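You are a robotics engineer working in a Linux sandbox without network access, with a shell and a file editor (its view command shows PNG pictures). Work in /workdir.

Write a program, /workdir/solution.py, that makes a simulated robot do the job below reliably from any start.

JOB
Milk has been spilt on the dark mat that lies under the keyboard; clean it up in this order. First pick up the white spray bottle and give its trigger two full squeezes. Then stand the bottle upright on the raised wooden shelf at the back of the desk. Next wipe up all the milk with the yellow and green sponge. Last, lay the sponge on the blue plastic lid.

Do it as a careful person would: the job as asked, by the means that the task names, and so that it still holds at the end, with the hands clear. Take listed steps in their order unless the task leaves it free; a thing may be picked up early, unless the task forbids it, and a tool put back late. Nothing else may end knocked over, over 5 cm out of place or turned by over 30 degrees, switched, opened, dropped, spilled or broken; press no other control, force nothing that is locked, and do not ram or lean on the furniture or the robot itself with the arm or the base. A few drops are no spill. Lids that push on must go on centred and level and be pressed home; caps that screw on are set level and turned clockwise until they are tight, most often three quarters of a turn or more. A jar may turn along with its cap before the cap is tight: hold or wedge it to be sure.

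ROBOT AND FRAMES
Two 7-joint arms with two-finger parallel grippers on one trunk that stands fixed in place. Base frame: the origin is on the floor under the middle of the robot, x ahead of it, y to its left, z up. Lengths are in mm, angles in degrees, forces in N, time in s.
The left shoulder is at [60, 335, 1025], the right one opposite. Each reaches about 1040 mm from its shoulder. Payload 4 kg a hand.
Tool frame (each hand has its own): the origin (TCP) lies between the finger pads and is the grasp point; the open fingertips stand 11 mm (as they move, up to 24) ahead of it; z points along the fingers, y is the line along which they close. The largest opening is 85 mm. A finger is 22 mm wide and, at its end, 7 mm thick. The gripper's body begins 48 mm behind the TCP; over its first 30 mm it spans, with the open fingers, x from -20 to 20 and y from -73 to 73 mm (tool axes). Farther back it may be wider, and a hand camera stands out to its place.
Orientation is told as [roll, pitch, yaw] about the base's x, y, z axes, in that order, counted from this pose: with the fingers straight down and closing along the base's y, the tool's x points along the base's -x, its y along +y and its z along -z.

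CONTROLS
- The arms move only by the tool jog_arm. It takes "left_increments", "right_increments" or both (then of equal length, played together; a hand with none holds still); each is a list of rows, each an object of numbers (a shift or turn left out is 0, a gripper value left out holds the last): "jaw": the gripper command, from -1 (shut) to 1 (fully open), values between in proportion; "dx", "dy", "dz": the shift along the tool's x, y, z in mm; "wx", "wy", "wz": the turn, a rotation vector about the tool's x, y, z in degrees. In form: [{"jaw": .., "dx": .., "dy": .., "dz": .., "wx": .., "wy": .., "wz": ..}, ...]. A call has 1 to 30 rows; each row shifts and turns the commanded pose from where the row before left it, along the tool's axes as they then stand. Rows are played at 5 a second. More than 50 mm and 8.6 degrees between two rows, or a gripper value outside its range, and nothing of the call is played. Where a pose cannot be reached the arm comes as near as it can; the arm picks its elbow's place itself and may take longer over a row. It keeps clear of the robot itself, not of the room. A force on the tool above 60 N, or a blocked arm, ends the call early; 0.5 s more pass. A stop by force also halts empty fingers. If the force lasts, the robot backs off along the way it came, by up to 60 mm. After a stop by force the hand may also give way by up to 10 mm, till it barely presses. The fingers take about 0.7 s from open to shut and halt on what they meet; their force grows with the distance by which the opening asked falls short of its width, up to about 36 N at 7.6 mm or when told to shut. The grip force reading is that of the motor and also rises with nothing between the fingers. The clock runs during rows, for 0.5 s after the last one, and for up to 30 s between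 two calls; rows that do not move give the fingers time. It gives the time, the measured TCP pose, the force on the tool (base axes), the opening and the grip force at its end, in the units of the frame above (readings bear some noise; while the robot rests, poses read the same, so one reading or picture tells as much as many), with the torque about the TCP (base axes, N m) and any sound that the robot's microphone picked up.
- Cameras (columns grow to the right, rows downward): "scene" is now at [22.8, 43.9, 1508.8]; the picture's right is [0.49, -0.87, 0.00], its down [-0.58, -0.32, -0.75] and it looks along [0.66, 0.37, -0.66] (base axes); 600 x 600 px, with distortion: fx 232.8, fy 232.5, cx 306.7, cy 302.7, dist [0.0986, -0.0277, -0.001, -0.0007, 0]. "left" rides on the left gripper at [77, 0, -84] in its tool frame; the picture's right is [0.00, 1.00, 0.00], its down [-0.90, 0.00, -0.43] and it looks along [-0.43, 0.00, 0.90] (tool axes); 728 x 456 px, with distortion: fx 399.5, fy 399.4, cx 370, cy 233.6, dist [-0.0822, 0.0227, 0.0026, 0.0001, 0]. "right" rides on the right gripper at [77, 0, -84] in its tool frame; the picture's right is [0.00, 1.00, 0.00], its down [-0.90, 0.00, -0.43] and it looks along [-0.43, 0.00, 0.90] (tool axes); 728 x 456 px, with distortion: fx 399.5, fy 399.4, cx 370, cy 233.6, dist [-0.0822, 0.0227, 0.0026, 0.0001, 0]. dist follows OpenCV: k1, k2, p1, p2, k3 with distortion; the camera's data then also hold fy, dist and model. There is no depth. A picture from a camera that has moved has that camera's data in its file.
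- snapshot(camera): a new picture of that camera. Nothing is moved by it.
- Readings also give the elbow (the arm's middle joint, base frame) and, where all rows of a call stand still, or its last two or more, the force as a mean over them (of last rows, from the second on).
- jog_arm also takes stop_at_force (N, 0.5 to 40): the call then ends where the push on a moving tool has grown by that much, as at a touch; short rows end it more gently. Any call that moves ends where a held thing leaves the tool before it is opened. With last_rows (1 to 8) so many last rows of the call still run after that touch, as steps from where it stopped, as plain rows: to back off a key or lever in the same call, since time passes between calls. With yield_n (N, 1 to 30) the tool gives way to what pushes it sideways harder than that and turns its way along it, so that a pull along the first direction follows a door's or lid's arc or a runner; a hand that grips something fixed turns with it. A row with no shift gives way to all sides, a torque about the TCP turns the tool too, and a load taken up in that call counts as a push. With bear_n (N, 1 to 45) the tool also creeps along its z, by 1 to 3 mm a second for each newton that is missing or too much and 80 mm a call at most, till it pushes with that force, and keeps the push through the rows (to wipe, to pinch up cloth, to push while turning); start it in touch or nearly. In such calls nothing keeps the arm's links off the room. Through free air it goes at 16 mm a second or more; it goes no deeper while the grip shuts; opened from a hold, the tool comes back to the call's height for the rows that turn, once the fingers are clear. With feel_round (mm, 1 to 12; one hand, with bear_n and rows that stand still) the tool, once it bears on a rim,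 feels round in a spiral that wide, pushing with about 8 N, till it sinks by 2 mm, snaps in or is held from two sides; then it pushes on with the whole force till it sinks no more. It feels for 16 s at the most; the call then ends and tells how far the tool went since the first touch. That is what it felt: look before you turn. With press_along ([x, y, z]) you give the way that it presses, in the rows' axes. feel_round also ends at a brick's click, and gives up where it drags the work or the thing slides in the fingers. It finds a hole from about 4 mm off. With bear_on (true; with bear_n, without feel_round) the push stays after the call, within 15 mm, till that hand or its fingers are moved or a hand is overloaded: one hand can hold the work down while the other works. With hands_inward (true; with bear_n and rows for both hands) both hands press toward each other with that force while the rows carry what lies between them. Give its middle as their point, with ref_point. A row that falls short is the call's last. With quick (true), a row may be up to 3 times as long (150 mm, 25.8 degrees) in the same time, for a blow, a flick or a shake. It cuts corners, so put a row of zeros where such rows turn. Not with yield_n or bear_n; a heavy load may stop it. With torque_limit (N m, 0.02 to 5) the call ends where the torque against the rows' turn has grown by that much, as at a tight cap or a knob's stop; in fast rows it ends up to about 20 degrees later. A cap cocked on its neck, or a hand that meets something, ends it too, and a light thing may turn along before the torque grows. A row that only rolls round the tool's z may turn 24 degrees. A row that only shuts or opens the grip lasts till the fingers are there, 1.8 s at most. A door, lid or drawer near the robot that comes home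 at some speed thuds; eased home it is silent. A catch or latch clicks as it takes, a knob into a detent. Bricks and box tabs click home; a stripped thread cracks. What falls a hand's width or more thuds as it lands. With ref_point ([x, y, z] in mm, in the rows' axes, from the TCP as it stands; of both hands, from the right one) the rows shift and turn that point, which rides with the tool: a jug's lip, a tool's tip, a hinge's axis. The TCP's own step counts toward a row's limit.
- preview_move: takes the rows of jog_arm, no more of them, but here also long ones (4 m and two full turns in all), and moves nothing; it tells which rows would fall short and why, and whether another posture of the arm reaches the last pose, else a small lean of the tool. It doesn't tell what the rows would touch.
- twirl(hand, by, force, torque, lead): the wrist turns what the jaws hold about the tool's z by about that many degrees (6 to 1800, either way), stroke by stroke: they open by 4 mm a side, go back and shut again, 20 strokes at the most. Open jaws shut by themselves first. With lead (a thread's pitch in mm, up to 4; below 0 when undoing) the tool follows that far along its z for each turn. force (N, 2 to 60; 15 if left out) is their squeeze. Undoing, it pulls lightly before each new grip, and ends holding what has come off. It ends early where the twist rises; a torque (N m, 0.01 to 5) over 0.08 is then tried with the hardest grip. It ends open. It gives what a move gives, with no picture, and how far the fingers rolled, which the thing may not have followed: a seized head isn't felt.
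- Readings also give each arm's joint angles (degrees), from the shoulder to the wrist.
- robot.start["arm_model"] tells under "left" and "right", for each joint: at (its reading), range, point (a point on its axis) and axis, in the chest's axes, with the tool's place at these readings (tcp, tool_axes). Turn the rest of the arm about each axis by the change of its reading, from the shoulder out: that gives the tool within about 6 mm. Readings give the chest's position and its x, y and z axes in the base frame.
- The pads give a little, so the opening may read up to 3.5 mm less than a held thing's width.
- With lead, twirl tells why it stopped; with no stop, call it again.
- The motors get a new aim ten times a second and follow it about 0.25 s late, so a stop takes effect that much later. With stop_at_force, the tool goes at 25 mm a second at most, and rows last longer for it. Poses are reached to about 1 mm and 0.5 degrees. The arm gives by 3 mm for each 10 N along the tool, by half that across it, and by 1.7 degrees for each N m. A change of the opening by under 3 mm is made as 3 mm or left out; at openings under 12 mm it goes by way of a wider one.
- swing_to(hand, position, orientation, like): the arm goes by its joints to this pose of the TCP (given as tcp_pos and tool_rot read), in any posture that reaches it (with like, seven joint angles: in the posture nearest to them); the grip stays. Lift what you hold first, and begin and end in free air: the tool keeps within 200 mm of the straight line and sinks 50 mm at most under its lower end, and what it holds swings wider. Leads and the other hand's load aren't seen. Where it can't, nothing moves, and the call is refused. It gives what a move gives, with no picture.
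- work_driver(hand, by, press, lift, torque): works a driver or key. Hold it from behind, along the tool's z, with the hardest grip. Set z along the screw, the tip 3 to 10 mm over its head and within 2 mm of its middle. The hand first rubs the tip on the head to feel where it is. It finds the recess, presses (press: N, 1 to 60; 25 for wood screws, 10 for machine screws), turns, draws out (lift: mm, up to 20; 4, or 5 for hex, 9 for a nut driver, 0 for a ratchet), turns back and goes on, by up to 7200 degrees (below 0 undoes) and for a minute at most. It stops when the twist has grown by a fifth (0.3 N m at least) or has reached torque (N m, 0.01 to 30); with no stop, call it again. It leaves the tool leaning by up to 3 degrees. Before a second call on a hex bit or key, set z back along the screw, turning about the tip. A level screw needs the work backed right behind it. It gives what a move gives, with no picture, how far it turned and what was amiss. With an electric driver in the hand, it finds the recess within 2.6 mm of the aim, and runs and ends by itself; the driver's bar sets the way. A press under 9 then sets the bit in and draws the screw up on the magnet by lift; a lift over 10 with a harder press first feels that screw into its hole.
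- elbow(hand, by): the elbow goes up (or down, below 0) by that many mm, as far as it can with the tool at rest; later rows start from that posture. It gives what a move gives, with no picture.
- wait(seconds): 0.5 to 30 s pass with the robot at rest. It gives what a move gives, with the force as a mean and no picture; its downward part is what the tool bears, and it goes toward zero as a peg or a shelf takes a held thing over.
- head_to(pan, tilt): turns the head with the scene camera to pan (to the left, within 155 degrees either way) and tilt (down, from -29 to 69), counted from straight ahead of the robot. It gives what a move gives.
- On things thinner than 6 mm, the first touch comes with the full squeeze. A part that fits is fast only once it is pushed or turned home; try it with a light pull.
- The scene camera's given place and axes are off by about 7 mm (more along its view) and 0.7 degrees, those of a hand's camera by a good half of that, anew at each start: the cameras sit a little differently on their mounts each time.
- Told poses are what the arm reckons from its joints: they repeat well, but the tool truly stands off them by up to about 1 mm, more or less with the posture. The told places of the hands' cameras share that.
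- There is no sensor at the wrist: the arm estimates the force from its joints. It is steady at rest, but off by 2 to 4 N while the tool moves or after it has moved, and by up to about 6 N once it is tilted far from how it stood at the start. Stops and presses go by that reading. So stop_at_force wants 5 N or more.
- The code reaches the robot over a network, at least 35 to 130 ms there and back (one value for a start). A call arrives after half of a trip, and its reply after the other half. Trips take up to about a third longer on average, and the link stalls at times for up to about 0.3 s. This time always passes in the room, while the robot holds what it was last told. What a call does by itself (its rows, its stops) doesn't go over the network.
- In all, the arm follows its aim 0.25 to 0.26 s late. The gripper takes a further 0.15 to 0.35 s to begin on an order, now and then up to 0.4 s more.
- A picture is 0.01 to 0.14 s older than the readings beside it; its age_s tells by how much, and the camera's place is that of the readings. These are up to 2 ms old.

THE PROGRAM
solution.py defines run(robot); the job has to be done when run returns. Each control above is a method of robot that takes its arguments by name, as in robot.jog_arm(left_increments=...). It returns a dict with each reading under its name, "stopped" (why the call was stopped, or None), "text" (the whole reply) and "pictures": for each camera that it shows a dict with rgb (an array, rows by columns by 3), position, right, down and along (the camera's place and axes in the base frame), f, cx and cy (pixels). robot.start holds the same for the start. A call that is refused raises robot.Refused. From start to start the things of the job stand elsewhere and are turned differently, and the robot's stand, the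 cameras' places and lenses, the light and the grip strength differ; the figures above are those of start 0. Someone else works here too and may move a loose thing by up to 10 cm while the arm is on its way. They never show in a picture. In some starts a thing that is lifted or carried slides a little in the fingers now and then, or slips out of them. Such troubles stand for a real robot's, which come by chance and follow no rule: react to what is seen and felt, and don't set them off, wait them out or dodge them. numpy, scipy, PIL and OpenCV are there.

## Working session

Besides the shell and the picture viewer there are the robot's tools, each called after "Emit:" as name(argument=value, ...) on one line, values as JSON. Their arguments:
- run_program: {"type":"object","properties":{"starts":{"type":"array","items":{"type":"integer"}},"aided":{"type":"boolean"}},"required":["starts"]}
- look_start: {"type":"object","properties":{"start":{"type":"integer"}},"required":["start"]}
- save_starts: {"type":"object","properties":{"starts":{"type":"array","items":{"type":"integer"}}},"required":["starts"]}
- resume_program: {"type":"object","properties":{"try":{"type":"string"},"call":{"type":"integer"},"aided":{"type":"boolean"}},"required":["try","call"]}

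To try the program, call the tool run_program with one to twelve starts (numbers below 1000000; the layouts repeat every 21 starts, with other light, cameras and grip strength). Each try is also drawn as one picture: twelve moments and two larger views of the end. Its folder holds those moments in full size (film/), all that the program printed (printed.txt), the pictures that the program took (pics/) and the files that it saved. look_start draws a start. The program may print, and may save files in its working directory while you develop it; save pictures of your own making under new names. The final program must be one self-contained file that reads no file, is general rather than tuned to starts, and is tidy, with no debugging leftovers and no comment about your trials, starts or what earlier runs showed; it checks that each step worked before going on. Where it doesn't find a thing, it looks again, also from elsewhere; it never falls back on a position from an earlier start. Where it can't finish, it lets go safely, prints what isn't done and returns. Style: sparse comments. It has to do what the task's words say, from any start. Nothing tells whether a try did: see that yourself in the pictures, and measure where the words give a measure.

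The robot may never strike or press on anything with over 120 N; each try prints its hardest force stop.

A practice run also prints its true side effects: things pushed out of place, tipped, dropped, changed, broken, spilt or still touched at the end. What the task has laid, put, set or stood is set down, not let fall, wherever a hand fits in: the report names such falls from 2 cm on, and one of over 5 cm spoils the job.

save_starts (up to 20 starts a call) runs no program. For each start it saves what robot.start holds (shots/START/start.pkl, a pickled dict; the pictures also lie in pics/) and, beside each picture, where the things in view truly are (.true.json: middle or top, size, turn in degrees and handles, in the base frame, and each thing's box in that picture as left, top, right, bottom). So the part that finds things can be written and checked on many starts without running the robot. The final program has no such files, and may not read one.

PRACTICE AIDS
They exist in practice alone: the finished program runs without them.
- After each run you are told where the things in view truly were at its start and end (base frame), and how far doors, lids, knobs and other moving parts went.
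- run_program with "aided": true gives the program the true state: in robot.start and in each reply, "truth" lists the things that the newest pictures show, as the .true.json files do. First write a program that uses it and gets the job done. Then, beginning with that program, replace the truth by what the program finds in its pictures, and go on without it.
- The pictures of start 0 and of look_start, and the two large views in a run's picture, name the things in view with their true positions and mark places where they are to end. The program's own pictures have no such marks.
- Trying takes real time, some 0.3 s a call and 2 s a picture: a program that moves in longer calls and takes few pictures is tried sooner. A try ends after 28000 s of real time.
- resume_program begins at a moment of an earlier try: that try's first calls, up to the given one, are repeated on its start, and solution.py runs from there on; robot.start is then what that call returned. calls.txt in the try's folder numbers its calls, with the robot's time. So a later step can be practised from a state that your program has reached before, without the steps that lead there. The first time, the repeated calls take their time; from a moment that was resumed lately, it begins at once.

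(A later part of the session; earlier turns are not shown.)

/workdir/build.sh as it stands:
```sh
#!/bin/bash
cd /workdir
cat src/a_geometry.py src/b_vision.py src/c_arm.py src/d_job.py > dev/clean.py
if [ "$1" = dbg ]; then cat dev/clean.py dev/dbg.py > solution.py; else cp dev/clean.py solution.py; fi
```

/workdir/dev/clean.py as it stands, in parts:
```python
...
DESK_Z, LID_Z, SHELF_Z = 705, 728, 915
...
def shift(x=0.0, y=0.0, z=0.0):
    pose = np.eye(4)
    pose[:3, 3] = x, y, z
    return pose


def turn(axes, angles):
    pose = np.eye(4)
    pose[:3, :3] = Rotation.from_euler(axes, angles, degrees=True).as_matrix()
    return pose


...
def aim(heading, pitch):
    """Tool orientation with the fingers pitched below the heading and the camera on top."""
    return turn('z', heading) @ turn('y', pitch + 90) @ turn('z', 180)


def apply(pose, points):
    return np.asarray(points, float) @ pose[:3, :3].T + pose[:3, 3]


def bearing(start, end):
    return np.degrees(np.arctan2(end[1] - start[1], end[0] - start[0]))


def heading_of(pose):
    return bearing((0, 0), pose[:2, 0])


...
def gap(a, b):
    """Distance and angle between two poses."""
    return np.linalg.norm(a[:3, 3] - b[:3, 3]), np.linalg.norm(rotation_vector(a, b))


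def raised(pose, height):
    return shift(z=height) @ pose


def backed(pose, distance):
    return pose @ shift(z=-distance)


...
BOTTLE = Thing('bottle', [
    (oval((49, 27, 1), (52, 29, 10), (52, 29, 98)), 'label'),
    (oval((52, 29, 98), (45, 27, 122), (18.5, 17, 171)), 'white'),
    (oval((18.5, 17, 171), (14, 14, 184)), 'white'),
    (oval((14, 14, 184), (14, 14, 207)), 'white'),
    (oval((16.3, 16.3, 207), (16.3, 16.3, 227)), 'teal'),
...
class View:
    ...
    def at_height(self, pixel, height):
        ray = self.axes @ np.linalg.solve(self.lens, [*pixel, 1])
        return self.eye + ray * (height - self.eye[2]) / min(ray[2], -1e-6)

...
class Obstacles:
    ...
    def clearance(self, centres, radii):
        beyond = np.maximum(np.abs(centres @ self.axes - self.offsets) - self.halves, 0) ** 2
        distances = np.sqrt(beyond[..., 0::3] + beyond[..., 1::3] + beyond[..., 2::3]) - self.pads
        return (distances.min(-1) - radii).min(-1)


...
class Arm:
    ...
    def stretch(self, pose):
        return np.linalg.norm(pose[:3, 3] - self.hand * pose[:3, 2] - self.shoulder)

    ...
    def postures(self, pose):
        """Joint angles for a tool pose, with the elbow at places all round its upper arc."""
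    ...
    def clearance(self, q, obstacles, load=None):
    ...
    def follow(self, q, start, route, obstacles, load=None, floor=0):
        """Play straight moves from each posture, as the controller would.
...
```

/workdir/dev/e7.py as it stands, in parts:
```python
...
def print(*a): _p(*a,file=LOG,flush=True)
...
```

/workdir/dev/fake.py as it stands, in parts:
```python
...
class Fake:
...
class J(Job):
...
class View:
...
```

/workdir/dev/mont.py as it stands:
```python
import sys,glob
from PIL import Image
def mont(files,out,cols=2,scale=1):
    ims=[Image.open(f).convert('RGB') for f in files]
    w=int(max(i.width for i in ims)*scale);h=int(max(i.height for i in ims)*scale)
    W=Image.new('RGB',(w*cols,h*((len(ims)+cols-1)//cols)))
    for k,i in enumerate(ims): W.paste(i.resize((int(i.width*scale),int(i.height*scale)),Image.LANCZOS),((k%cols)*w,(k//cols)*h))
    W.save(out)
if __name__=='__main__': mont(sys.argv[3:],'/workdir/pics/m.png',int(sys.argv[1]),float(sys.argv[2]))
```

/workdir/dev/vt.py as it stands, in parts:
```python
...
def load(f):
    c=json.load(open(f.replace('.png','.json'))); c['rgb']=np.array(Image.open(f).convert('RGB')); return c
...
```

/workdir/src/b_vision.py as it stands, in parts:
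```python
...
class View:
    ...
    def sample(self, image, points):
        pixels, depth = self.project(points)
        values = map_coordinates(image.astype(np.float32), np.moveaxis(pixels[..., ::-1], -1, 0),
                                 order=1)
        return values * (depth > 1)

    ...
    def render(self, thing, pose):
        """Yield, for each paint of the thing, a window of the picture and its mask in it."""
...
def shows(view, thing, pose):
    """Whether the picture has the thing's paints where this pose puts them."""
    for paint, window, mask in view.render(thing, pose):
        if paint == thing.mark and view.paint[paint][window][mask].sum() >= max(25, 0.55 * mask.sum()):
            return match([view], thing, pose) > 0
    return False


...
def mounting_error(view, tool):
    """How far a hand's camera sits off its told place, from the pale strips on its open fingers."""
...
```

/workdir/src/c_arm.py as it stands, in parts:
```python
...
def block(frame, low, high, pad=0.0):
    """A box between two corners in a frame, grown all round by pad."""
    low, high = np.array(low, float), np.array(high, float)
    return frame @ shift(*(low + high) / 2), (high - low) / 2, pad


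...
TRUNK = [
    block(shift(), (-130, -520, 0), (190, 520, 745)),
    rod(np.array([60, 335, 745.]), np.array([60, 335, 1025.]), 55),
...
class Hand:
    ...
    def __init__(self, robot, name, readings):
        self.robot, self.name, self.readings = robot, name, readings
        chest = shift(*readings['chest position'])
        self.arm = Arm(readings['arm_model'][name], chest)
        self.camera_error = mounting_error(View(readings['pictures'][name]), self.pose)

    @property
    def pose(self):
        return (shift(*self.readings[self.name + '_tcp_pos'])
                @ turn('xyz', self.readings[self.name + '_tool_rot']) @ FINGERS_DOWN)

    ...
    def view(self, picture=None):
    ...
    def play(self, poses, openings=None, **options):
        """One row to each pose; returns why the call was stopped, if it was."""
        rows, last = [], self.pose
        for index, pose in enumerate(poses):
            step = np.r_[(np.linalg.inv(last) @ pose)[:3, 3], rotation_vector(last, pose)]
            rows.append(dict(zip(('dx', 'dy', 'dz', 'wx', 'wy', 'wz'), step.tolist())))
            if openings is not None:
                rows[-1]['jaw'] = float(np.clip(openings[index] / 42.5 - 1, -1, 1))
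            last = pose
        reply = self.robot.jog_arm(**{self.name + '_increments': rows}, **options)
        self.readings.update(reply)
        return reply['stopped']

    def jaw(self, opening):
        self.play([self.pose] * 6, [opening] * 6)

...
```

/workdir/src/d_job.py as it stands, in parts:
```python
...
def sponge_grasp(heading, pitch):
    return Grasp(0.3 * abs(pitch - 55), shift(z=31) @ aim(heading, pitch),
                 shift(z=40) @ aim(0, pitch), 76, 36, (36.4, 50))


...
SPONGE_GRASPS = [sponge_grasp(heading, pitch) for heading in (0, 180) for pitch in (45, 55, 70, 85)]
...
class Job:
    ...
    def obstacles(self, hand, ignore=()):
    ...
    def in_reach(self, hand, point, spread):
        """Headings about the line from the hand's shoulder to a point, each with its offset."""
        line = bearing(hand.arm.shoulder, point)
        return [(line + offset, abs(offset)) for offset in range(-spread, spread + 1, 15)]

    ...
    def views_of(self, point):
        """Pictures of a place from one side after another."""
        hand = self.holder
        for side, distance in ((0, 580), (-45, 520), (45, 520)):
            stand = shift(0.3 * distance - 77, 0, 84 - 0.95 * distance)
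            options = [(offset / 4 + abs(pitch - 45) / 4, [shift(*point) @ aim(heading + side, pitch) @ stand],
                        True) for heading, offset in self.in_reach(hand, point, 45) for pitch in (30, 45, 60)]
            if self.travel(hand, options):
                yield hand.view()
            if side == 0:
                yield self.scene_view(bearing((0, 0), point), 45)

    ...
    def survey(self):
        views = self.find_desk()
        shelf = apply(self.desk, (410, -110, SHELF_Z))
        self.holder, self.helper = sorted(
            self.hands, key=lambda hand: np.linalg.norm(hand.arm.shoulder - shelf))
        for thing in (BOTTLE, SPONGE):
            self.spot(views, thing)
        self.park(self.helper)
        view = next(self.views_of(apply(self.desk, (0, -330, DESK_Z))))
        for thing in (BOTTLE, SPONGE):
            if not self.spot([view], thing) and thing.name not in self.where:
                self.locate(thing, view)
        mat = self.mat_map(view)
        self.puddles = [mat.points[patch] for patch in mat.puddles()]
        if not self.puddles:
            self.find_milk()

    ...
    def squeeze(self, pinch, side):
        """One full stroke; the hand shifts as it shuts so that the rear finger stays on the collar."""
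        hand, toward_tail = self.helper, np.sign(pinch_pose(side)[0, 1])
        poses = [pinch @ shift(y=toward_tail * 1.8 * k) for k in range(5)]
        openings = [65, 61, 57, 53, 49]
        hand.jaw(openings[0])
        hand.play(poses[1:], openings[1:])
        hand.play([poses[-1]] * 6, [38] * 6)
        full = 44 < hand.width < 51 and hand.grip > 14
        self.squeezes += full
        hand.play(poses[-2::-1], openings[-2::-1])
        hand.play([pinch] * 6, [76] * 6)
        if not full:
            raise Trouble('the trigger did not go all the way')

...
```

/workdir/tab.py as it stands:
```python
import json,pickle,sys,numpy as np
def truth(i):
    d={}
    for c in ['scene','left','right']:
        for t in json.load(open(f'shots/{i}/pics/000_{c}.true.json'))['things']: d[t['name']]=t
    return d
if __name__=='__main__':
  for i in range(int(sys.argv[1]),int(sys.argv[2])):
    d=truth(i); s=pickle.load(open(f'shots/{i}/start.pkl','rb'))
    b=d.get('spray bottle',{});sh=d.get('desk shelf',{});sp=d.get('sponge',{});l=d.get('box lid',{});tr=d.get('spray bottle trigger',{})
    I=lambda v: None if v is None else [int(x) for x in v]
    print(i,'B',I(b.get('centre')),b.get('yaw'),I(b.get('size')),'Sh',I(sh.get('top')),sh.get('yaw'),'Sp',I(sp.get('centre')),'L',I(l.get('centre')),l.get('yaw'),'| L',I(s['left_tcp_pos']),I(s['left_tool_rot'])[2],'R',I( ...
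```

View /workdir/pics/m.png

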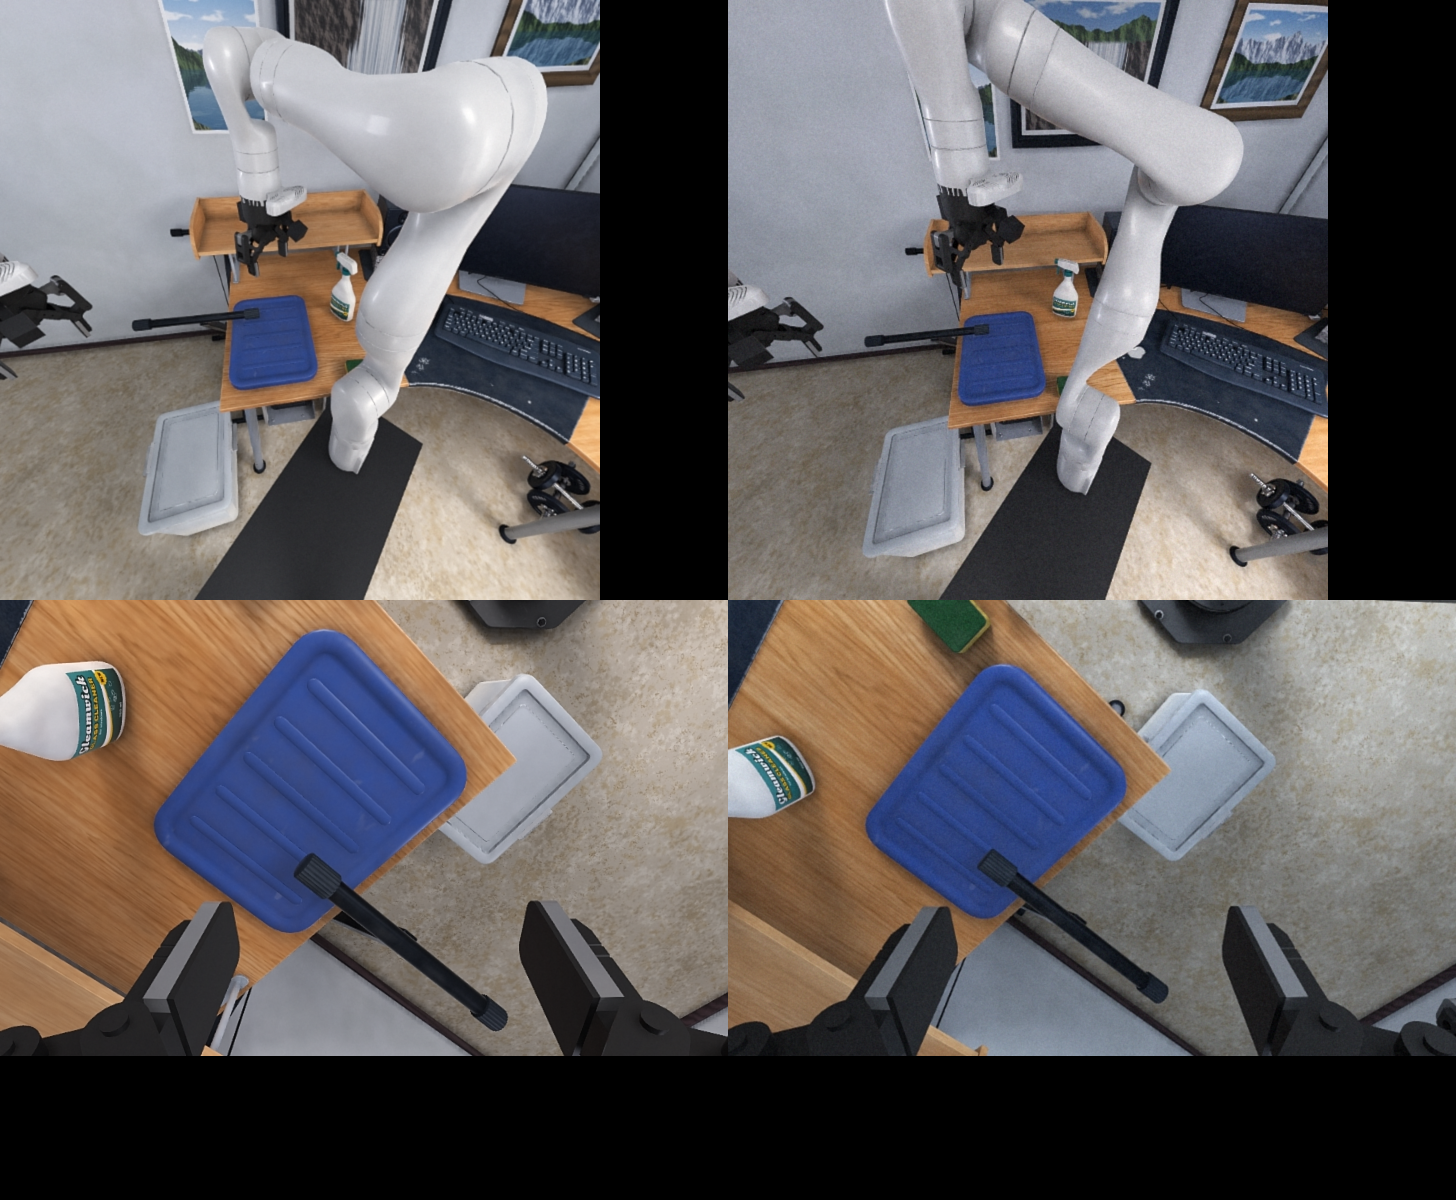

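```bash
cd /workdir; cat > dev/t8.py <<'E'
exec(open('dev/vt.py').read())
np.set_printoptions(precision=0,suppress=True,linewidth=160)
def und(p,px):
    K=np.array([[p['f'],0,p['cx']],[0,p['fy'],p['cy']],[0,0,1]]); return cv2.undistortPoints(np.array([[px]],float),K,np.array(p['dist']),P=K)[0,0]
for i,pts in ((20,[(333,409),(422,446),(366,599),(204,599)]),(6,[(1060-728,420),(1151-728,463)]),(0,[(207,415),(124,513)])):
    st=pickle.load(open(f'shots/{i}/start.pkl','rb')); p=st['pictures']['scene']; v=View(p)
    for px in pts: print(i,px,v.at_height(und(p,px),740),v.at_height(und(p,px),700))
E
python3 dev/t8.py; cat > dev/f3.py <<'E'
import sys; sys.argv=['x']
src=open('/workdir/dev/fake.py').read().split("if __name__")[0]
exec(src)
np.set_printoptions(precision=0,suppress=True,linewidth=160)
for i in (6,20,5):
    r=Fake(i,0); j=J(r); j.survey(); j.where['bottle']=j.desk@shift(410,-110,915)
    for hand in j.hands:
      for g in SPONGE_GRASPS+[sponge_grasp(h,p) for h in (0,180) for p in (100,115)]:
        tool=j.where['sponge']@g.tool; route=[backed(tool,130),tool,raised(tool,48)]; a=hand.arm
        past=j.obstacles(hand,('sponge','lid'))
        Q=a.postures(tool)
        if len(Q): 
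          m=a.follow(a.postures(route[0]),route[0],route[1:],past)[1]
          print(i,hand.name,round(bearing((0,0),g.tool[:2,2])),round(np.degrees(np.arcsin(-g.tool[2,2]))),[round(a.stretch(p)) for p in route],len(Q),a.clearance(Q,past).max().round(),m.max().round() if len(m) else None)
E
python3 dev/f3.py
```

```text
20 (333, 409) [ 149. -400.  740.] [ 157. -418.  700.]
20 (422, 446) [ -82. -458.  740.] [ -86. -479.  700.]
20 (366, 599) [ -87. -141.  740.] [ -91. -145.  700.]
20 (204, 599) [152.  35. 740.] [160.  41. 700.]
6 (332, 420) [ 153. -403.  740.] [ 161. -420.  700.]
6 (423, 463) [ -89. -453.  740.] [ -94. -473.  700.]
0 (207, 415) [164. 483. 740.] [171. 506. 700.]
0 (124, 513) [-85. 479. 740.] [-91. 502. 700.]
6 right 0 45 [364, 307, 300] 43 -9.0 -inf
6 right 0 55 [329, 278, 276] 41 -9.0 -inf
6 right 180 45 [418, 352, 346] 43 -8.0 -inf
6 right 180 55 [377, 318, 316] 45 -8.0 -inf
6 right 180 70 [323, 273, 278] 49 -8.0 -inf
6 right 180 65 [340, 287, 290] 49 -8.0 -inf
20 right 0 45 [534, 449, 444] 47 -2.0 -inf
20 right 0 55 [481, 404, 403] 47 -2.0 -inf
20 right 0 70 [396, 333, 337] 49 -1.0 -inf
20 right 0 80 [337, 284, 290] 49 -1.0 -inf
20 right 0 65 [425, 357, 359] 49 -2.0 -inf
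5 right 0 45 [509, 436, 431] 39 31.0 62.0
5 right 0 55 [463, 399, 397] 40 31.0 62.0
5 right 0 70 [396, 344, 347] 42 31.0 53.0
5 right 0 85 [335, 295, 302] 42 31.0 44.0
5 right 180 45 [303, 269, 261] 42 20.0 28.0
5 right 180 85 [303, 269, 276] 50 31.0 40.0
5 right 0 80 [354, 310, 316] 40 31.0 47.0
5 right 0 65 [418, 362, 364] 40 31.0 56.0
```

```bash
cd /workdir; sed -i 's/block(shift(), (-130, -520, 0), (190, 520, 745)),/block(shift(), (-100, -478, 0), (158, 478, 740)),/' src/c_arm.py
cat > dev/dbg.py <<'E'


# ======================================================== dev logging
import time as _time, traceback as _tb
np.set_printoptions(precision=1, suppress=True, linewidth=200)
_L = []
_T = {}
_S = {'t': 0, 'n': 0}
def log(*a):
    with open('log.txt', 'a') as f:
        f.write(f"[{_S['n']} {_S['t']:.0f}s] " + ' '.join(str(x) for x in a) + '\n')
def _truth(r):
    for t in r.get('truth') or []:
        _T[t['name']] = t
def _tpose(name):
    t = _T.get({'bottle': 'spray bottle', 'sponge': 'sponge', 'lid': 'box lid'}[name])
    if t is None: return None
    if name == 'bottle': return shift(t['centre'][0], t['centre'][1], t['centre'][2] - 135) @ turn('z', t.get('yaw', 0)) @ shift(3)
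    if name == 'sponge':
        if 'corners' not in t: return shift(*t['centre'])
        k = np.array(t['corners']); e1, e2 = k[1] - k[0], k[2] - k[1]; e = e1 if np.linalg.norm(e1) > np.linalg.norm(e2) else e2
        return shift(t['centre'][0], t['centre'][1], t['centre'][2] - 16) @ turn('z', bearing((0, 0), e))
    return shift(*t['centre'][:2], 705) @ turn('z', t['yaw'])
def _fmt(p): return f"{p[:3, 3]} h{heading_of(p):.0f} up{np.degrees(np.arccos(np.clip(p[2, 2], -1, 1))):.0f}"
class _Proxy:
    def __init__(s, robot):
        s._r = robot; s.start = robot.start; s.Refused = robot.Refused; _truth(robot.start); s.pics = 0
    def __getattr__(s, name):
        f = getattr(s._r, name)
        def call(**k):
            _S['n'] += 1
            try: r = f(**k)
            except s._r.Refused as e:
                log('  REFUSED', name, str(e)[:300]); raise
            _S['t'] = r.get('time', _S['t']); _truth(r)
            h = k.get('hand') or next((x.split('_')[0] for x in k if x.endswith('_increments')), None)
            if h:
                rows = k.get(h + '_increments') or []
                snd = [l for l in r['text'].split('\n') if 'sound' in l.lower() or 'heard' in l.lower()]
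                log('  ', name[:5], h[0], len(rows) or '', {a: b for a, b in k.items() if a in ('stop_at_force', 'bear_n')} or '', rows and 'jaw' in rows[-1] and f"jaw{(rows[-1]['jaw'] + 1) * 42.5:.0f}" or '',
                    np.array(r[h + '_tcp_pos']), 'F', np.array(r[h + '_ft_force']), 'w', r[h + '_grip_width'], 'g', r[h + '_grip_force'], ('STOP ' + r['stopped']) if r['stopped'] else '', snd or '')
            elif name == 'snapshot': log('   snap', k['camera'], 'trigger', _T.get('spray bottle trigger', {}).get('now'))
            return r
        return call
def _wrapm(cls, name, after=None):
    f = getattr(cls, name)
    def g(s, *a, **k):
        if not after: log(name, *[x.name for x in a if isinstance(x, (Thing, Hand))])
        t = _time.process_time()
        r = f(s, *a, **k)
        if after: after(s, r, *a)
        return r
    setattr(cls, name, g)
for _n in 'survey spray shelve wipe lay_sponge finish pick place release rise park let_go squeeze rub find_milk touch_down'.split():
    if hasattr(Job, _n): _wrapm(Job, _n)
def _spot(s, r, views, thing):
    t = _tpose(thing.name); p = s.where.get(thing.name)
    e = ''
    if r and t is not None:
        sym = 360 if thing is BOTTLE else 180
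        e = f"err {(p - t)[:3, 3]} {(heading_of(p) - heading_of(t) + sym / 2) % sym - sym / 2:.1f}"
    log('spot', thing.name, _fmt(p) if r else 'NONE', e)
_wrapm(Job, 'spot', _spot)
_wrapm(Job, 'find_desk', lambda s, r: log('desk', _fmt(s.desk), 'lid', _fmt(s.where['lid']), 'cam', [h.camera_error for h in s.hands]))
_wrapm(MatMap, 'puddles', lambda s, r: log('puddles', [(int(p.sum()), s.points[p].mean(0)) for p in r]))
_wrapm(MatMap, 'leftovers', lambda s, r, *a: log('leftovers', [(int(p.sum()), s.points[p].mean(0)) for p in r]))
_hp = hanging_pose
def hanging_pose(view, expected):
    r = _hp(view, expected)
    log('hanging', None if r is None else (_fmt(r), 'vs expected', (r - expected)[:3, 3], round(gap(r, expected)[1], 1)), 'true', _T.get('spray bottle', {}).get('centre'))
    return r
_print = print
def print(*a):
    log('PRINT', *a); _print(*a)
_run = run
def run(robot):
    t = _time.process_time()
    try: _run(_Proxy(robot))
    except Exception:
        log(_tb.format_exc()); _print(_tb.format_exc()[-600:])
    log('END cpu', round(_time.process_time() - t))
E
./build.sh dbg; python3 dev/fake.py "[(i,0) for i in (5,6,20)]"
```

```text
(5, 0) 5s n84 b(180,75) ST[10,-90,79 miss 0] >10,-260,100 bN(180,15) >410,-110,140 s(0,45) rub-127,-458,-119 >-70,-0,-60
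(6, 0) 4s n92 b(180,60) ST[-110,-290,-141 miss 120] >-35,-260,-140 bN(-160,15) >410,-110,-160 s(180,45) rub-2,-528,61 >-35,-35,80
(20, 0) 4s n87 b(180,75) ST[10,-90,79 miss 0] >10,-260,100 bN(180,15) >410,-110,140 s(0,45) rub-127,-458,-119 >-70,-0,-60
```

Emit:
run_program(starts=[1,6], aided=true)

```text
start 1: the program ran to its end; ended at 324 s after 231 calls; force stops 0; side effects: sponge was laid on the spill, not wiped over it; picture: runs/010_start1/film.png
truly, at the start (base frame, mm): spray bottle middle [761.0, 371.0, 840.0], turned 156.0 degrees; spray bottle trigger middle [794.0, 356.0, 930.0], turned to -0.0 degrees (shut 0.0, open 20.0); desk shelf top [884.0, 686.0, 915.0], turned -45.0 degrees; sponge middle [623.0, 179.0, 721.0]; box lid middle [509.0, 481.0, 717.0], turned 45.0 degrees
truly, at the end (base frame, mm): spray bottle middle [702.0, 299.0, 840.0], turned 125.0 degrees; spray bottle trigger middle [723.0, 268.0, 930.0], turned to -0.0 degrees (shut 0.0, open 20.0); desk shelf top [884.0, 686.0, 915.0], turned -45.0 degrees; sponge middle [623.0, 179.0, 721.0]; box lid middle [509.0, 481.0, 717.0], turned 45.0 degrees
truly, parts that move: spray bottle trigger turns from 0 (shut) to 20 (open) degrees: -0 at the start, -0 to 20 on the way, -0 at the end; loudspeaker volume knob turns from 0 (shut) to 270 (open) degrees: 0 at the start, 0 to 0 on the way, 0 at the end
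Trouble while squeezing the trigger twice: the trigger did not go all the way.
Trouble while squeezing the trigger twice: the trigger did not go all the way.
Trouble while squeezing the trigger twice: the trigger did not go all the way.
Trouble while squeezing the trigger twice: the trigger did not go all the way.
Trouble while squeezing the trigger twice: the trigger did not go all the way.
Trouble while squeezing the trigger twice: the trigger did not go all the way.
Not done: squeezing the trigger twice; standing the bottle on the shelf; wiping up the milk; laying the sponge on the lid; taking the hands away.

start 6: the program ran to its end; ended at 53 s after 32 calls; force stops 0; side effects: sponge was laid on the spill, not wiped over it; picture: runs/010_start6/film.png
truly, at the start (base frame, mm): spray bottle middle [409.0, -844.0, 840.0], turned -163.0 degrees; spray bottle trigger middle [444.0, -833.0, 930.0], turned to -0.0 degrees (shut 0.0, open 20.0); desk shelf top [686.0, -884.0, 915.0], turned -135.0 degrees; sponge middle [187.0, -536.0, 721.0]; box lid middle [481.0, -509.0, 717.0], turned -45.0 degrees
truly, at the end (base frame, mm): spray bottle middle [409.0, -844.0, 840.0], turned -163.0 degrees; spray bottle trigger middle [444.0, -833.0, 930.0], turned to -0.0 degrees (shut 0.0, open 20.0); desk shelf top [686.0, -884.0, 915.0], turned -135.0 degrees; sponge middle [187.0, -536.0, 721.0]; box lid middle [481.0, -509.0, 717.0], turned -45.0 degrees
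truly, parts that move: spray bottle trigger turns from 0 (shut) to 20 (open) degrees: -0 at the start, -0 to -0 on the way, -0 at the end; control key slides from 0 (shut) to 4 (open) mm: -0 at the start, -0 to -0 on the way, -0 at the end; function key slides from 0 (shut) to 4 (open) mm: -0 at the start, -0 to -0 on the way, -0 at the end
Trouble while squeezing the trigger twice: no way to take the bottle.
Trouble while squeezing the trigger twice: no way to take the bottle.
Trouble while squeezing the trigger twice: no way to take the bottle.
Trouble while squeezing the trigger twice: no way to take the bottle.
Trouble while squeezing the trigger twice: no way to take the bottle.
Trouble while squeezing the trigger twice: no way to take the bottle.
Not done: squeezing the trigger twice; standing the bottle on the shelf; wiping up the milk; laying the sponge on the lid; taking the hands away.
```

```bash
cd /workdir; head -75 runs/010_start1/log.txt | cut -c1-200; echo; head -40 runs/010_start6/log.txt | cut -c1-260
```

```text
[0 0s] survey
[0 0s] desk [509.3 480.4   0. ] h45 up0 lid [505.  479.7 705. ] h45 up0 cam [array([-3.2,  4. , -2.2]), array([-5.5, -1.8,  7. ])]
[0 0s] spot bottle [759.4 368.3 705. ] h156 up0 err [ 1.1 -3.9  0. ] -0.4
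[0 0s] spot sponge [617.8 178.8 705. ] h70 up0 err [-5.2 -0.2  0. ] -0.3
[0 0s] park right
[1 4s]    swing r    [ 450.  -215.3 1207.3] F [-0.4  0.5 -1.8] w 85.2 g 0.0  
[2 6s]    swing r    [ 379.9 -413.2 1169.5] F [0.5 0.5 0.7] w 85.2 g 0.0  
[3 7s]    jog_a r 1   [ 380.4 -420.2 1170.6] F [ 0.5  0.4 -0.2] w 85.2 g 0.0  
[4 10s]    swing l    [ 403.2  411.9 1216.4] F [-1.3  0.4  0.9] w 85.2 g 0.1  
[5 13s]    swing l    [ 474.3  375.9 1223.2] F [0.1 0.6 0.3] w 85.2 g 0.0  
[6 16s]    swing l    [ 538.8  325.1 1234.4] F [ 0.2 -0.3  2.2] w 85.2 g 0.1  
[7 18s]    swing l    [ 593.8  259.3 1247.8] F [-0.2 -0.8  1.4] w 85.2 g 0.0  
[8 20s]    jog_a l 3   [ 594.   266.1 1157.8] F [ 0.4 -0.4  0.9] w 85.2 g 0.0  
[10 21s]    snap left trigger -0.0
[10 21s] spot bottle [754.1 371.3 705. ] h156 up0 err [-4.2 -0.9  0. ] 0.4
[10 21s] spot sponge [620.3 179.7 705. ] h71 up0 err [-2.7  0.7  0. ] 0.9
[10 21s] puddles [(2675, array([817. ,  70.8, 706. ]))]
[10 21s] spray
[10 21s] pick bottle
[11 23s]    jog_a l 5   [ 723.1  385.2 1087.1] F [0.7 1.2 0.7] w 85.2 g 0.0  
[12 25s]    jog_a l 6  jaw85 [ 723.1  384.9 1086.9] F [0.7 1.4 1. ] w 85.2 g 0.0  
[14 26s]    snap left trigger -0.0
[14 26s] spot bottle [756.3 371.3 705. ] h156 up0 err [-2.  -0.9  0. ] 0.4
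[15 28s]    jog_a l 3   [ 741.1  377.1 1019.5] F [0.9 0.1 0.2] w 85.2 g 0.1  
[17 29s]    snap left trigger -0.0
[17 29s] spot bottle [756.3 371.3 705. ] h156 up0 err [-2.  -0.9  0. ] 0.4
[18 30s]    jog_a l 2   [748.3 374.8 995.4] F [-0.6  0.9  2.2] w 85.2 g 0.1  
[19 33s]    jog_a l 7 {'stop_at_force': 12}  [755.4 371.8 962.4] F [ 0.   0.3 -0.2] w 85.2 g 0.1  
[20 35s]    jog_a l 6  jaw0 [755.4 371.9 962.7] F [-0.2  0.6 -0.2] w 23.9 g 42.9  
[21 36s]    jog_a l 4   [ 756.   372.4 1009.6] F [ 1.7 -0.3 -7.9] w 23.9 g 42.6  
[22 39s]    jog_a l 8   [ 685.3  316.8 1010.4] F [ 1.5 -0.2 -7.9] w 23.9 g 43.3  
[23 44s]    jog_a r 20   [580.2 243.1 972.3] F [5.6 4.8 3.8] w 85.2 g 0.1  
[24 47s]    jog_a r 6  jaw76 [579.  243.8 971.3] F [6.2 4.5 3.6] w 76.3 g 0.0  
[25 48s]    jog_a r 1   [578.7 242.5 969.9] F [6.8 3.8 2.4] w 76.3 g 0.0  
[27 49s]    snap right trigger -0.0
[27 49s] hanging ('[685.5 314.4 752.4] h118 up1', 'vs expected', array([ 0.8, -1.3, -0.8]), np.float64(0.5)) true [688.0, 313.0, 887.0]
[28 50s]    jog_a r 3   [640.6 274.3 962.3] F [6.1 3.4 3.5] w 76.3 g 0.1  
[30 51s]    snap right trigger -0.0
[30 51s] hanging ('[685.6 314.1 752.9] h118 up1', 'vs expected', array([ 0.9, -1.7, -0.5]), np.float64(0.5)) true [688.0, 313.0, 887.0]
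[31 53s]    jog_a r 6   [692.8 303.4 958.2] F [4.9 3.  1.7] w 76.0 g 0.0  
[31 53s] squeeze
[32 55s]    jog_a r 6  jaw65 [693.  303.3 958.6] F [5.5 3.1 2. ] w 65.1 g 0.0  
[33 57s]    jog_a r 4  jaw49 [689.4 308.8 956.9] F [3.9 0.3 1.9] w 50.8 g 16.9  ['heard: click']
[34 58s]    jog_a r 6  jaw38 [689.8 309.1 957.1] F [4.1 0.1 2.3] w 50.8 g 40.6  
[35 60s]    jog_a r 4  jaw65 [693.4 303.7 960. ] F [6.  4.2 1.8] w 65.7 g 0.6  
[36 62s]    jog_a r 6  jaw76 [693.  302.9 957.5] F [6.  5.6 2.5] w 76.3 g 0.0  
[36 62s] squeeze
[37 64s]    jog_a r 6  jaw65 [693.2 302.9 957.4] F [6.1 5.7 2.5] w 65.7 g 0.0  
[38 65s]    jog_a r 4  jaw49 [689.2 308.1 957.9] F [4.6 1.6 2.1] w 51.1 g 16.9  ['heard: click']
[39 67s]    jog_a r 6  jaw38 [689.7 308.8 958. ] F [4.2 0.5 1.9] w 51.5 g 41.4  
[40 68s]    jog_a r 4  jaw65 [693.9 304.  959. ] F [7.1 3.1 4.2] w 65.1 g 0.3  
[41 70s]    jog_a r 6  jaw76 [692.7 303.2 957.3] F [7.1 3.8 4.3] w 76.3 g 0.1  
[41 70s] PRINT Trouble while squeezing the trigger twice: the trigger did not go all the way.
[41 70s] let_go
[42 72s]    jog_a r 6  jaw76 [692.7 303.2 957.4] F [6.7 4.  4.3] w 76.3 g 0.1  
[43 74s]    jog_a r 6   [579.1 242.3 970.6] F [4.6 5.1 2.2] w 76.3 g 0.0  
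[43 74s] place
[44 74s]    jog_a l 1   [ 686.2  316.9 1009.8] F [ 1.4 -0.1 -7.4] w 23.9 g 42.6  
[45 76s]    jog_a l 2   [ 699.4  303.9 1011.7] F [ 0.2  0.2 -6.6] w 23.9 g 42.0  
[46 77s]    jog_a l 2   [700.2 303.5 977.6] F [ 1.3  0.1 -6.7] w 23.9 g 43.0  
[46 77s] touch_down
[47 79s]    jog_a l 15 {'stop_at_force': 5}  [700.2 302.9 962.9] F [-0.6  0.  -5.1] w 23.9 g 43.4 STOP stopped in row 11 (left hand): the force on the tool changed by as much as was asked; the command
[47 79s] release
[48 82s]    jog_a l 6  jaw85 [699.8 302.7 962.7] F [1.1 0.3 0.3] w 85.2 g 0.1  
[49 84s]    jog_a l 6   [ 680.9  330.1 1089.2] F [ 0.3  0.3 -0.3] w 85.2 g 0.0  
[51 85s]    snap left trigger -0.0
[51 85s] spot bottle [700.1 302.3 705. ] h124 up0 err [-2.2 -0.2  0. ] -0.5
[51 85s] spray
[51 85s] pick bottle
[52 86s]    jog_a l 1   [ 680.6  329.9 1087.7] F [0.6 1.2 0.3] w 85.2 g 0.0  
[53 88s]    jog_a l 6  jaw85 [ 680.7  330.4 1087.5] F [0.5 0.8 0.3] w 85.2 g 0.0  
[55 89s]    snap left trigger -0.0
[55 89s] spot bottle [701.8 300.8 705. ] h124 up0 err [-0.5 -1.7  0. ] -0.5
[56 91s]    jog_a l 3   [ 692.6  314.3 1020.3] F [ 0.1 -0.1  0.7] w 85.2 g 0.1  
[58 92s]    snap left trigger -0.0

[0 0s] survey
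[0 0s] desk [ 472.3 -493.8    0. ] h-45 up0 lid [ 480.2 -507.7  705. ] h135 up0 cam [array([ 0.8, -2.8, -0.8]), array([ 2.8,  3.2, -2.8])]
[0 0s] spot bottle NONE 
[0 0s] spot sponge [ 189.6 -536.2  705. ] h43 up0 err [ 2.6 -0.2  0. ] 2.3
[0 0s] park left
[1 5s]    swing l    [ 492.5  220.8 1182.8] F [ 1.  -1.4  0. ] w 85.2 g 0.0  
[2 7s]    swing l    [ 380.1  413.2 1170. ] F [-0.8 -1.2 -0.2] w 85.2 g 0.0  
[3 7s]    jog_a l 1   [ 380.   419.7 1169.6] F [ 2.3 -1.8 -1. ] w 85.2 g 0.0  
[4 10s]    swing r    [ 316.7 -394.2 1241. ] F [ 0.1  0.1 -0.1] w 85.2 g 0.0  
[5 13s]    swing r    [ 300.9 -453.5 1239.3] F [-0.7  0.8 -1.2] w 85.2 g 0.0  
[6 15s]    swing r    [ 271.4 -507.4 1240.6] F [-1.6  1.2 -0.8] w 85.2 g 0.1  
[7 18s]    swing r    [ 230.1 -551.8 1243.8] F [-1.   1.5 -1.4] w 85.2 g 0.0  
[8 21s]    swing r    [ 179.8 -585.2 1249.5] F [ 0.   1.  -1.5] w 85.2 g 0.0  
[9 22s]    jog_a r 3   [ 176.9 -590.5 1158.7] F [0.  0.4 0. ] w 85.2 g 0.1  
[11 23s]    snap right trigger -0.0
[11 23s] spot bottle NONE 
[11 23s] spot bottle NONE 
[11 23s] rise right
[12 25s]    jog_a r 4   [ 177.2 -590.7 1308.6] F [ 0.9  0.7 -0.9] w 85.2 g 0.1  
[13 26s]    jog_a r 4   [ 192.7 -568.6 1157.4] F [ 0.2  0.7 -1. ] w 85.2 g 0.1  
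[15 28s]    snap right trigger -0.0
[15 28s] spot bottle NONE 
[18 30s]    snap scene trigger -0.0
[18 30s] spot bottle NONE 
[19 33s]    jog_a r 7   [ 328.7 -472.7 1050.4] F [ 0.6  0.7 -1.4] w 85.2 g 0.0  
[21 34s]    snap right trigger -0.0
[21 34s] spot bottle NONE 
[22 37s]    swing r    [ 287.  -513.  1105.7] F [ 1.2 -0.6 -2.5] w 85.2 g 0.0  
[23 40s]    swing r    [ 234.1 -547.1 1145.5] F [ 1.1  0.9 -1.8] w 85.2 g 0.0  
[24 42s]    swing r    [ 173.4 -578.5 1168.5] F [-1.3 -0.2 -1. ] w 85.2 g 0.0  
[25 45s]    swing r    [ 109.  -607.9 1170.7] F [-1.3  0.  -0.7] w 85.2 g 0.0  
[26 48s]    swing r    [  46.8 -636.4 1149.6] F [-1.6  0.9  0.3] w 85.2 g 0.0  
[27 49s]    jog_a r 3   [  41.5 -636.8 1051.1] F [-1.7  0.4 -0.9] w 85.2 g 0.1  
[29 50s]    snap right trigger -0.0
[29 50s] spot bottle NONE 
[30 52s]    jog_a r 6   [ -44.1 -428.7 1103.4] F [-1.4  0.8 -1.6] w 85.2 g 0.0  
[32 53s]    snap right trigger -0.0
[32 53s] spot bottle [ 620.1 -886.4  734. ] h-90 up90 err [214.  -41.5  29. ] 73.0
[32 53s] spot sponge [ 184.9 -538.3  705. ] h41 up0 err [-2.1 -2.3  0. ] 0.5
[32 53s] puddles [(2729, array([  68.8, -822.8,  706. ]))]
```

```bash
cd /workdir; ls runs/010_start6/pics | grep png; python3 dev/mont.py 2 1 $(ls runs/010_start6/pics/*right.png | sed -n '2,7p')
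```

```text
000_left.png
000_right.png
000_scene.png
014_right.png
019_right.png
023_scene.png
026_right.png
037_right.png
041_right.png
```

View /workdir/pics/m.png

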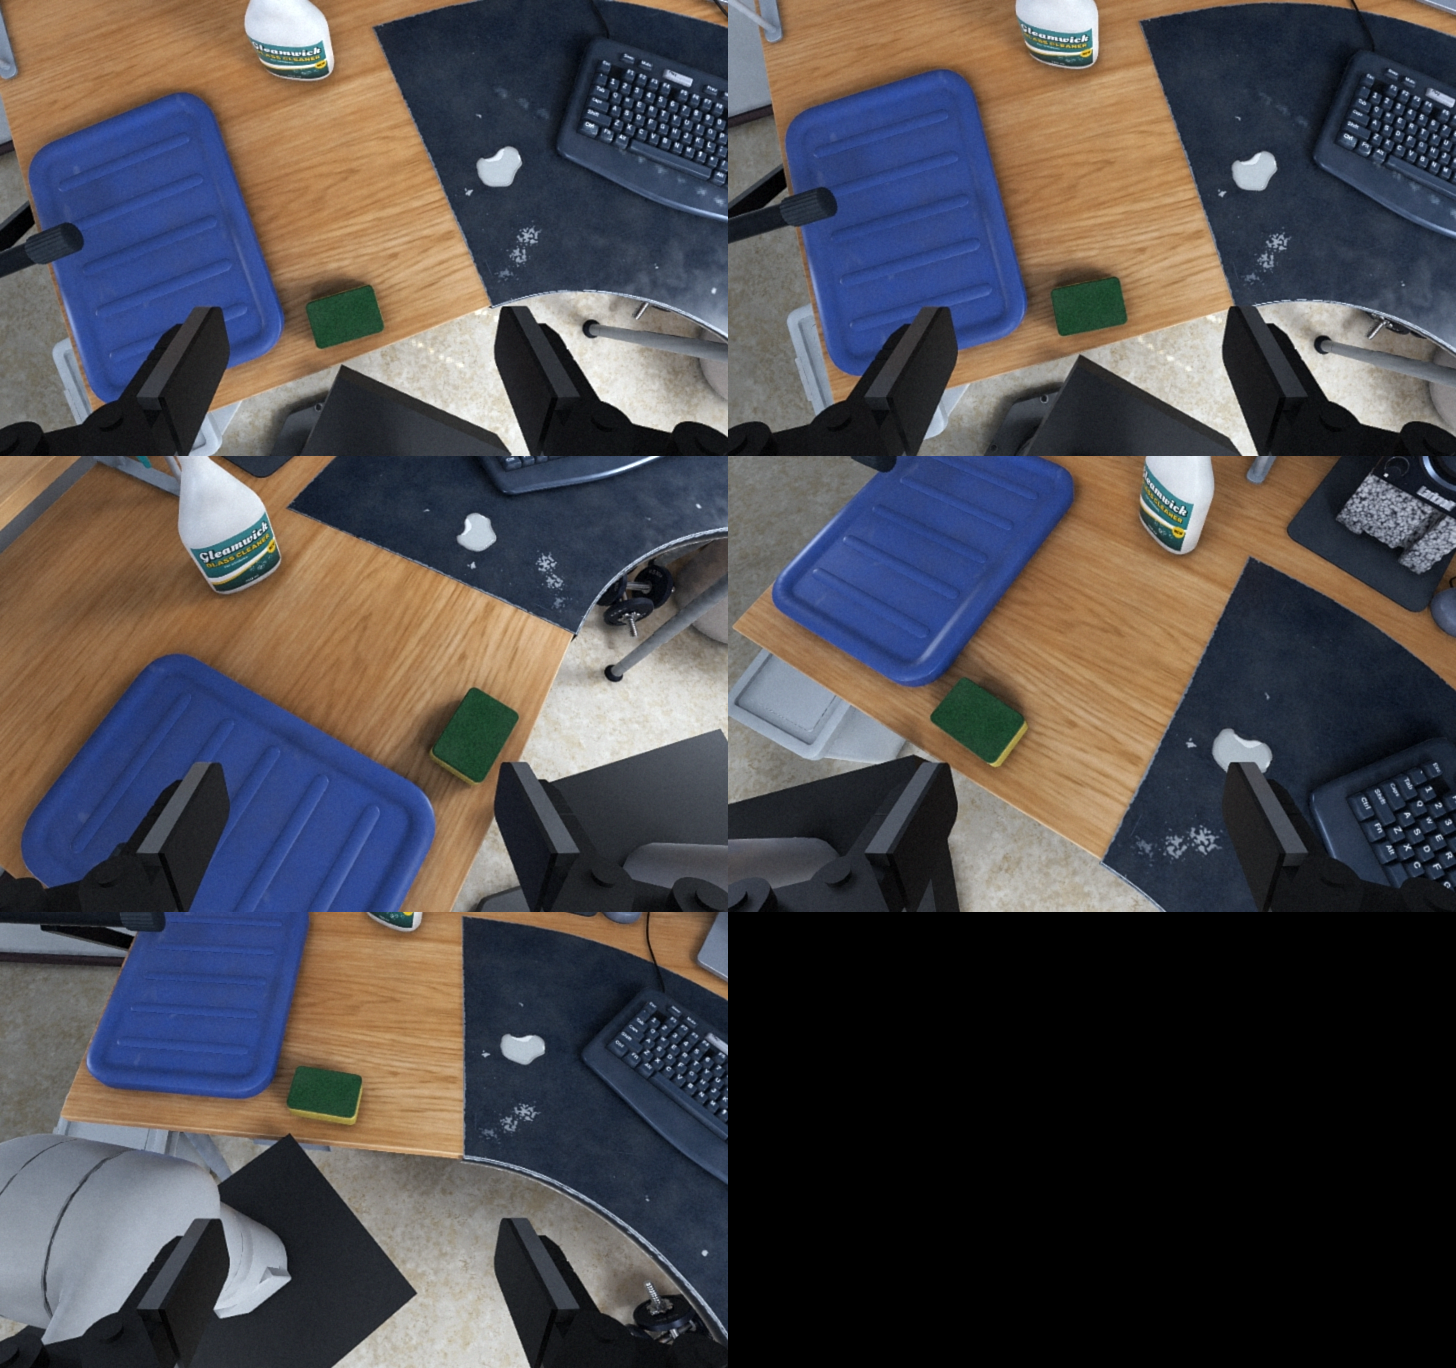

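```bash
cd /workdir; cat > dev/t8.py <<'E'
exec(open('dev/vt.py').read())
np.set_printoptions(precision=0,suppress=True,linewidth=160)
def ray(f,px):
    p=load(f); K=np.array([[p['f'],0,p['cx']],[0,p['fy'],p['cy']],[0,0,1]]); u=cv2.undistortPoints(np.array([[px]],float),K,np.array(p['dist']))[0,0]
    d=np.column_stack([p['right'],p['down'],p['along']])@[*u,1]; return np.array(p['position']),d/np.linalg.norm(d)
def tri(R):
    A=sum(np.eye(3)-np.outer(d,d) for o,d in R); b=sum((np.eye(3)-np.outer(d,d))@o for o,d in R); return np.linalg.solve(A,b)
D='runs/010_start6/pics/'
print(tri([ray(D+'014_right.png',(342,365)),ray(D+'019_right.png',(1080-728,355)),ray(D+'041_right.png',(290,1134-912))]))
o,d=ray(D+'041_right.png',(417,1293-912)); print(o+d*(740-o[2])/d[2])
E
python3 dev/t8.py; grep -h -i -B1 -A1 "click" runs/00[79]*/log.txt | cut -c1-170 | head -12; for d in runs/007* runs/009*; do echo $d $(grep -c -i click $d/log.txt); done; grep -o "heard[^']*" -h runs/010_start1/log.txt | sort | uniq -c
```

```text
[ 165. -468.  717.]
[ -89. -462.  740.]
   REL [   3.   -1. -120.] 156.0 0 trig -0.0 w 23.9 65.1 0.2 F [0.8, -0.9, -6.3] [4.4, 3.4, 2.4] t 38.3 
   REL [   5.   -0. -120.] 156.0 1 trig 15.6 w 23.9 52.1 9.1 F [0.9, 1.1, -6.2] [4.5, 0.7, 2.7] t 40.7 eard: click
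right jaw 38 49.3 40.3 F [3.4, 1.9, 3.5]
--
   REL [   4.   -1. -121.] 156.0 1 trig -0.0 w 23.9 64.8 0.1 F [1.0, -1.4, -7.0] [3.4, 4.1, 3.7] t 47.4 
   REL [   6.   -1. -121.] 156.0 2 trig 20.0 w 23.9 49.3 12.5 F [1.5, 0.9, -5.9] [3.0, 0.7, 2.8] t 49.0 eard: click
right jaw 38 49.3 41.0 F [3.1, 1.4, 3.0]
--
   REL [   4.   -2. -121.] 156.0 0 trig -0.0 w 24.0 65.2 0.1 F [0.5, -0.2, -7.2] [2.0, -1.9, 1.9] t 39.0 
   REL [   4.   -2. -121.] 156.0 0 trig 20.0 w 24.0 49.6 24.8 F [1.0, 3.3, -7.2] [1.7, -5.4, 2.1] t 41.4 eard: click
right jaw 38 49.2 36.6 F [1.0, -4.5, 1.8]
--
runs/007_start102 0
runs/007_start106 0
runs/007_start127 0
runs/007_start148 0
runs/007_start17 0
runs/007_start29 0
runs/007_start50 0
runs/007_start60 0
runs/007_start71 0
runs/007_start81 0
runs/007_start85 0
runs/007_start92 0
runs/009_start1 2
runs/009_start19 2
      7 heard: click
```

```bash
cd /workdir; python3 - <<'E'
s=open('src/c_arm.py').read()
s=s.replace("block(shift(), (-100, -478, 0), (158, 478, 740)),","block(shift(), (-100, -470, 0), (167, 470, 740)),")
s=s.replace("""        self.readings.update(reply)
        return reply['stopped']
""","""        self.readings.update(reply)
        self.clicks += 'click' in reply['text']
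        return reply['stopped']
""")
s=s.replace("""        self.camera_error = mounting_error(View(readings['pictures'][name]), self.pose)
""","""        self.camera_error = mounting_error(View(readings['pictures'][name]), self.pose)
        self.clicks = 0
""")
open('src/c_arm.py','w').write(s)
s=open('src/d_job.py').read()
s=s.replace("""        hand.jaw(openings[0])
        hand.play(poses[1:], openings[1:])
        hand.play([poses[-1]] * 6, [38] * 6)
        full = 44 < hand.width < 51 and hand.grip > 14
""","""        hand.jaw(openings[0])
        clicks = hand.clicks
        hand.play(poses[1:], openings[1:])
        hand.play([poses[-1]] * 6, [38] * 6)
        full = hand.grip > 14 and 44 < hand.width < (54 if hand.clicks > clicks else 50)
""")
s=s.replace("""            options = [(offset / 4 + abs(pitch - 45) / 4, [shift(*point) @ aim(heading + side, pitch) @ stand],
                        True) for heading, offset in self.in_reach(hand, point, 45) for pitch in (30, 45, 60)]
""","""            options = [(offset / 4 + pitch, [shift(*point) @ aim(heading + side, pitch) @ stand], True)
                       for heading, offset in self.in_reach(hand, point, 45) for pitch in (30, 40, 55)]
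""")
s=s.replace("""        hand = self.holder
        for side, distance in ((0, 580), (-45, 520), (45, 520)):
""","""        hand, point = self.holder, point + (0, 0, 110)
        for side, distance in ((0, 540), (-45, 480), (45, 480)):
""")
s=s.replace("view = next(self.views_of(apply(self.desk, (0, -330, DESK_Z))))","view = next(self.views_of(apply(self.desk, (20, -330, DESK_Z))))")
open('src/d_job.py','w').write(s)
s=open('src/b_vision.py').read()
s=s.replace("""    for paint, window, mask in view.render(thing, pose):
        if paint == thing.mark and""","""    middles = apply(pose, [points.mean(0) for points, _ in thing.parts])
    if pose[2, 2] < 0.5 and view.sample(view.open, middles).mean() < 0.8:
        return False
    for paint, window, mask in view.render(thing, pose):
        if paint == thing.mark and""")
open('src/b_vision.py','w').write(s)
s=open('dev/dbg.py').read()
s=s.replace("""            elif name == 'snapshot': log(""","""                if rows and abs(rows[-1].get('jaw', 9) - (38 / 42.5 - 1)) < 1e-6 and 'truth' in s.start: call2 = s.snapshot(camera=h)
            elif name == 'snapshot': log(""")
open('dev/dbg.py','w').write(s)
E
./build.sh dbg; python3 dev/fake.py "[(i,0) for i in (0,5,6,20,10,14)]"
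```

```text
(0, 0) 4s n86 b(0,60) ST[-50,-240,65 miss -20] >-125,-215,60 bN(180,15) >380,-110,120 s(0,55) rub-134,-537,-79 >0,-35,80
(5, 0) 5s n84 b(180,75) ST[10,-90,79 miss 0] >10,-260,100 bN(180,15) >410,-110,140 s(0,45) rub-127,-458,-119 >-70,-0,-60
(6, 0) 5s n91 b(180,75) ST[-50,-20,87 miss 0] >100,-215,140 bN(160,15) >410,-110,160 s(0,45) rub-127,-458,-119 >-70,-0,-60
(20, 0) 5s n88 b(180,75) ST[10,-90,79 miss 0] >10,-260,100 bN(180,15) >410,-110,140 s(0,55) rub-127,-458,-119 >-35,-70,-80
(10, 0) 4s n79 b(180,60) ST[10,-290,69 miss 0] >55,-260,100 bN(180,15) >410,-110,140 s(180,70) rub-144,-516,-70 >-35,-35,-100
(14, 0) 4s n84 b(0,50) ST[-50,-20,67 miss -20] >-35,-215,40 bN(-160,15) >410,-110,100 s(180,55) rub-145,-517,-69 >0,-35,20
```

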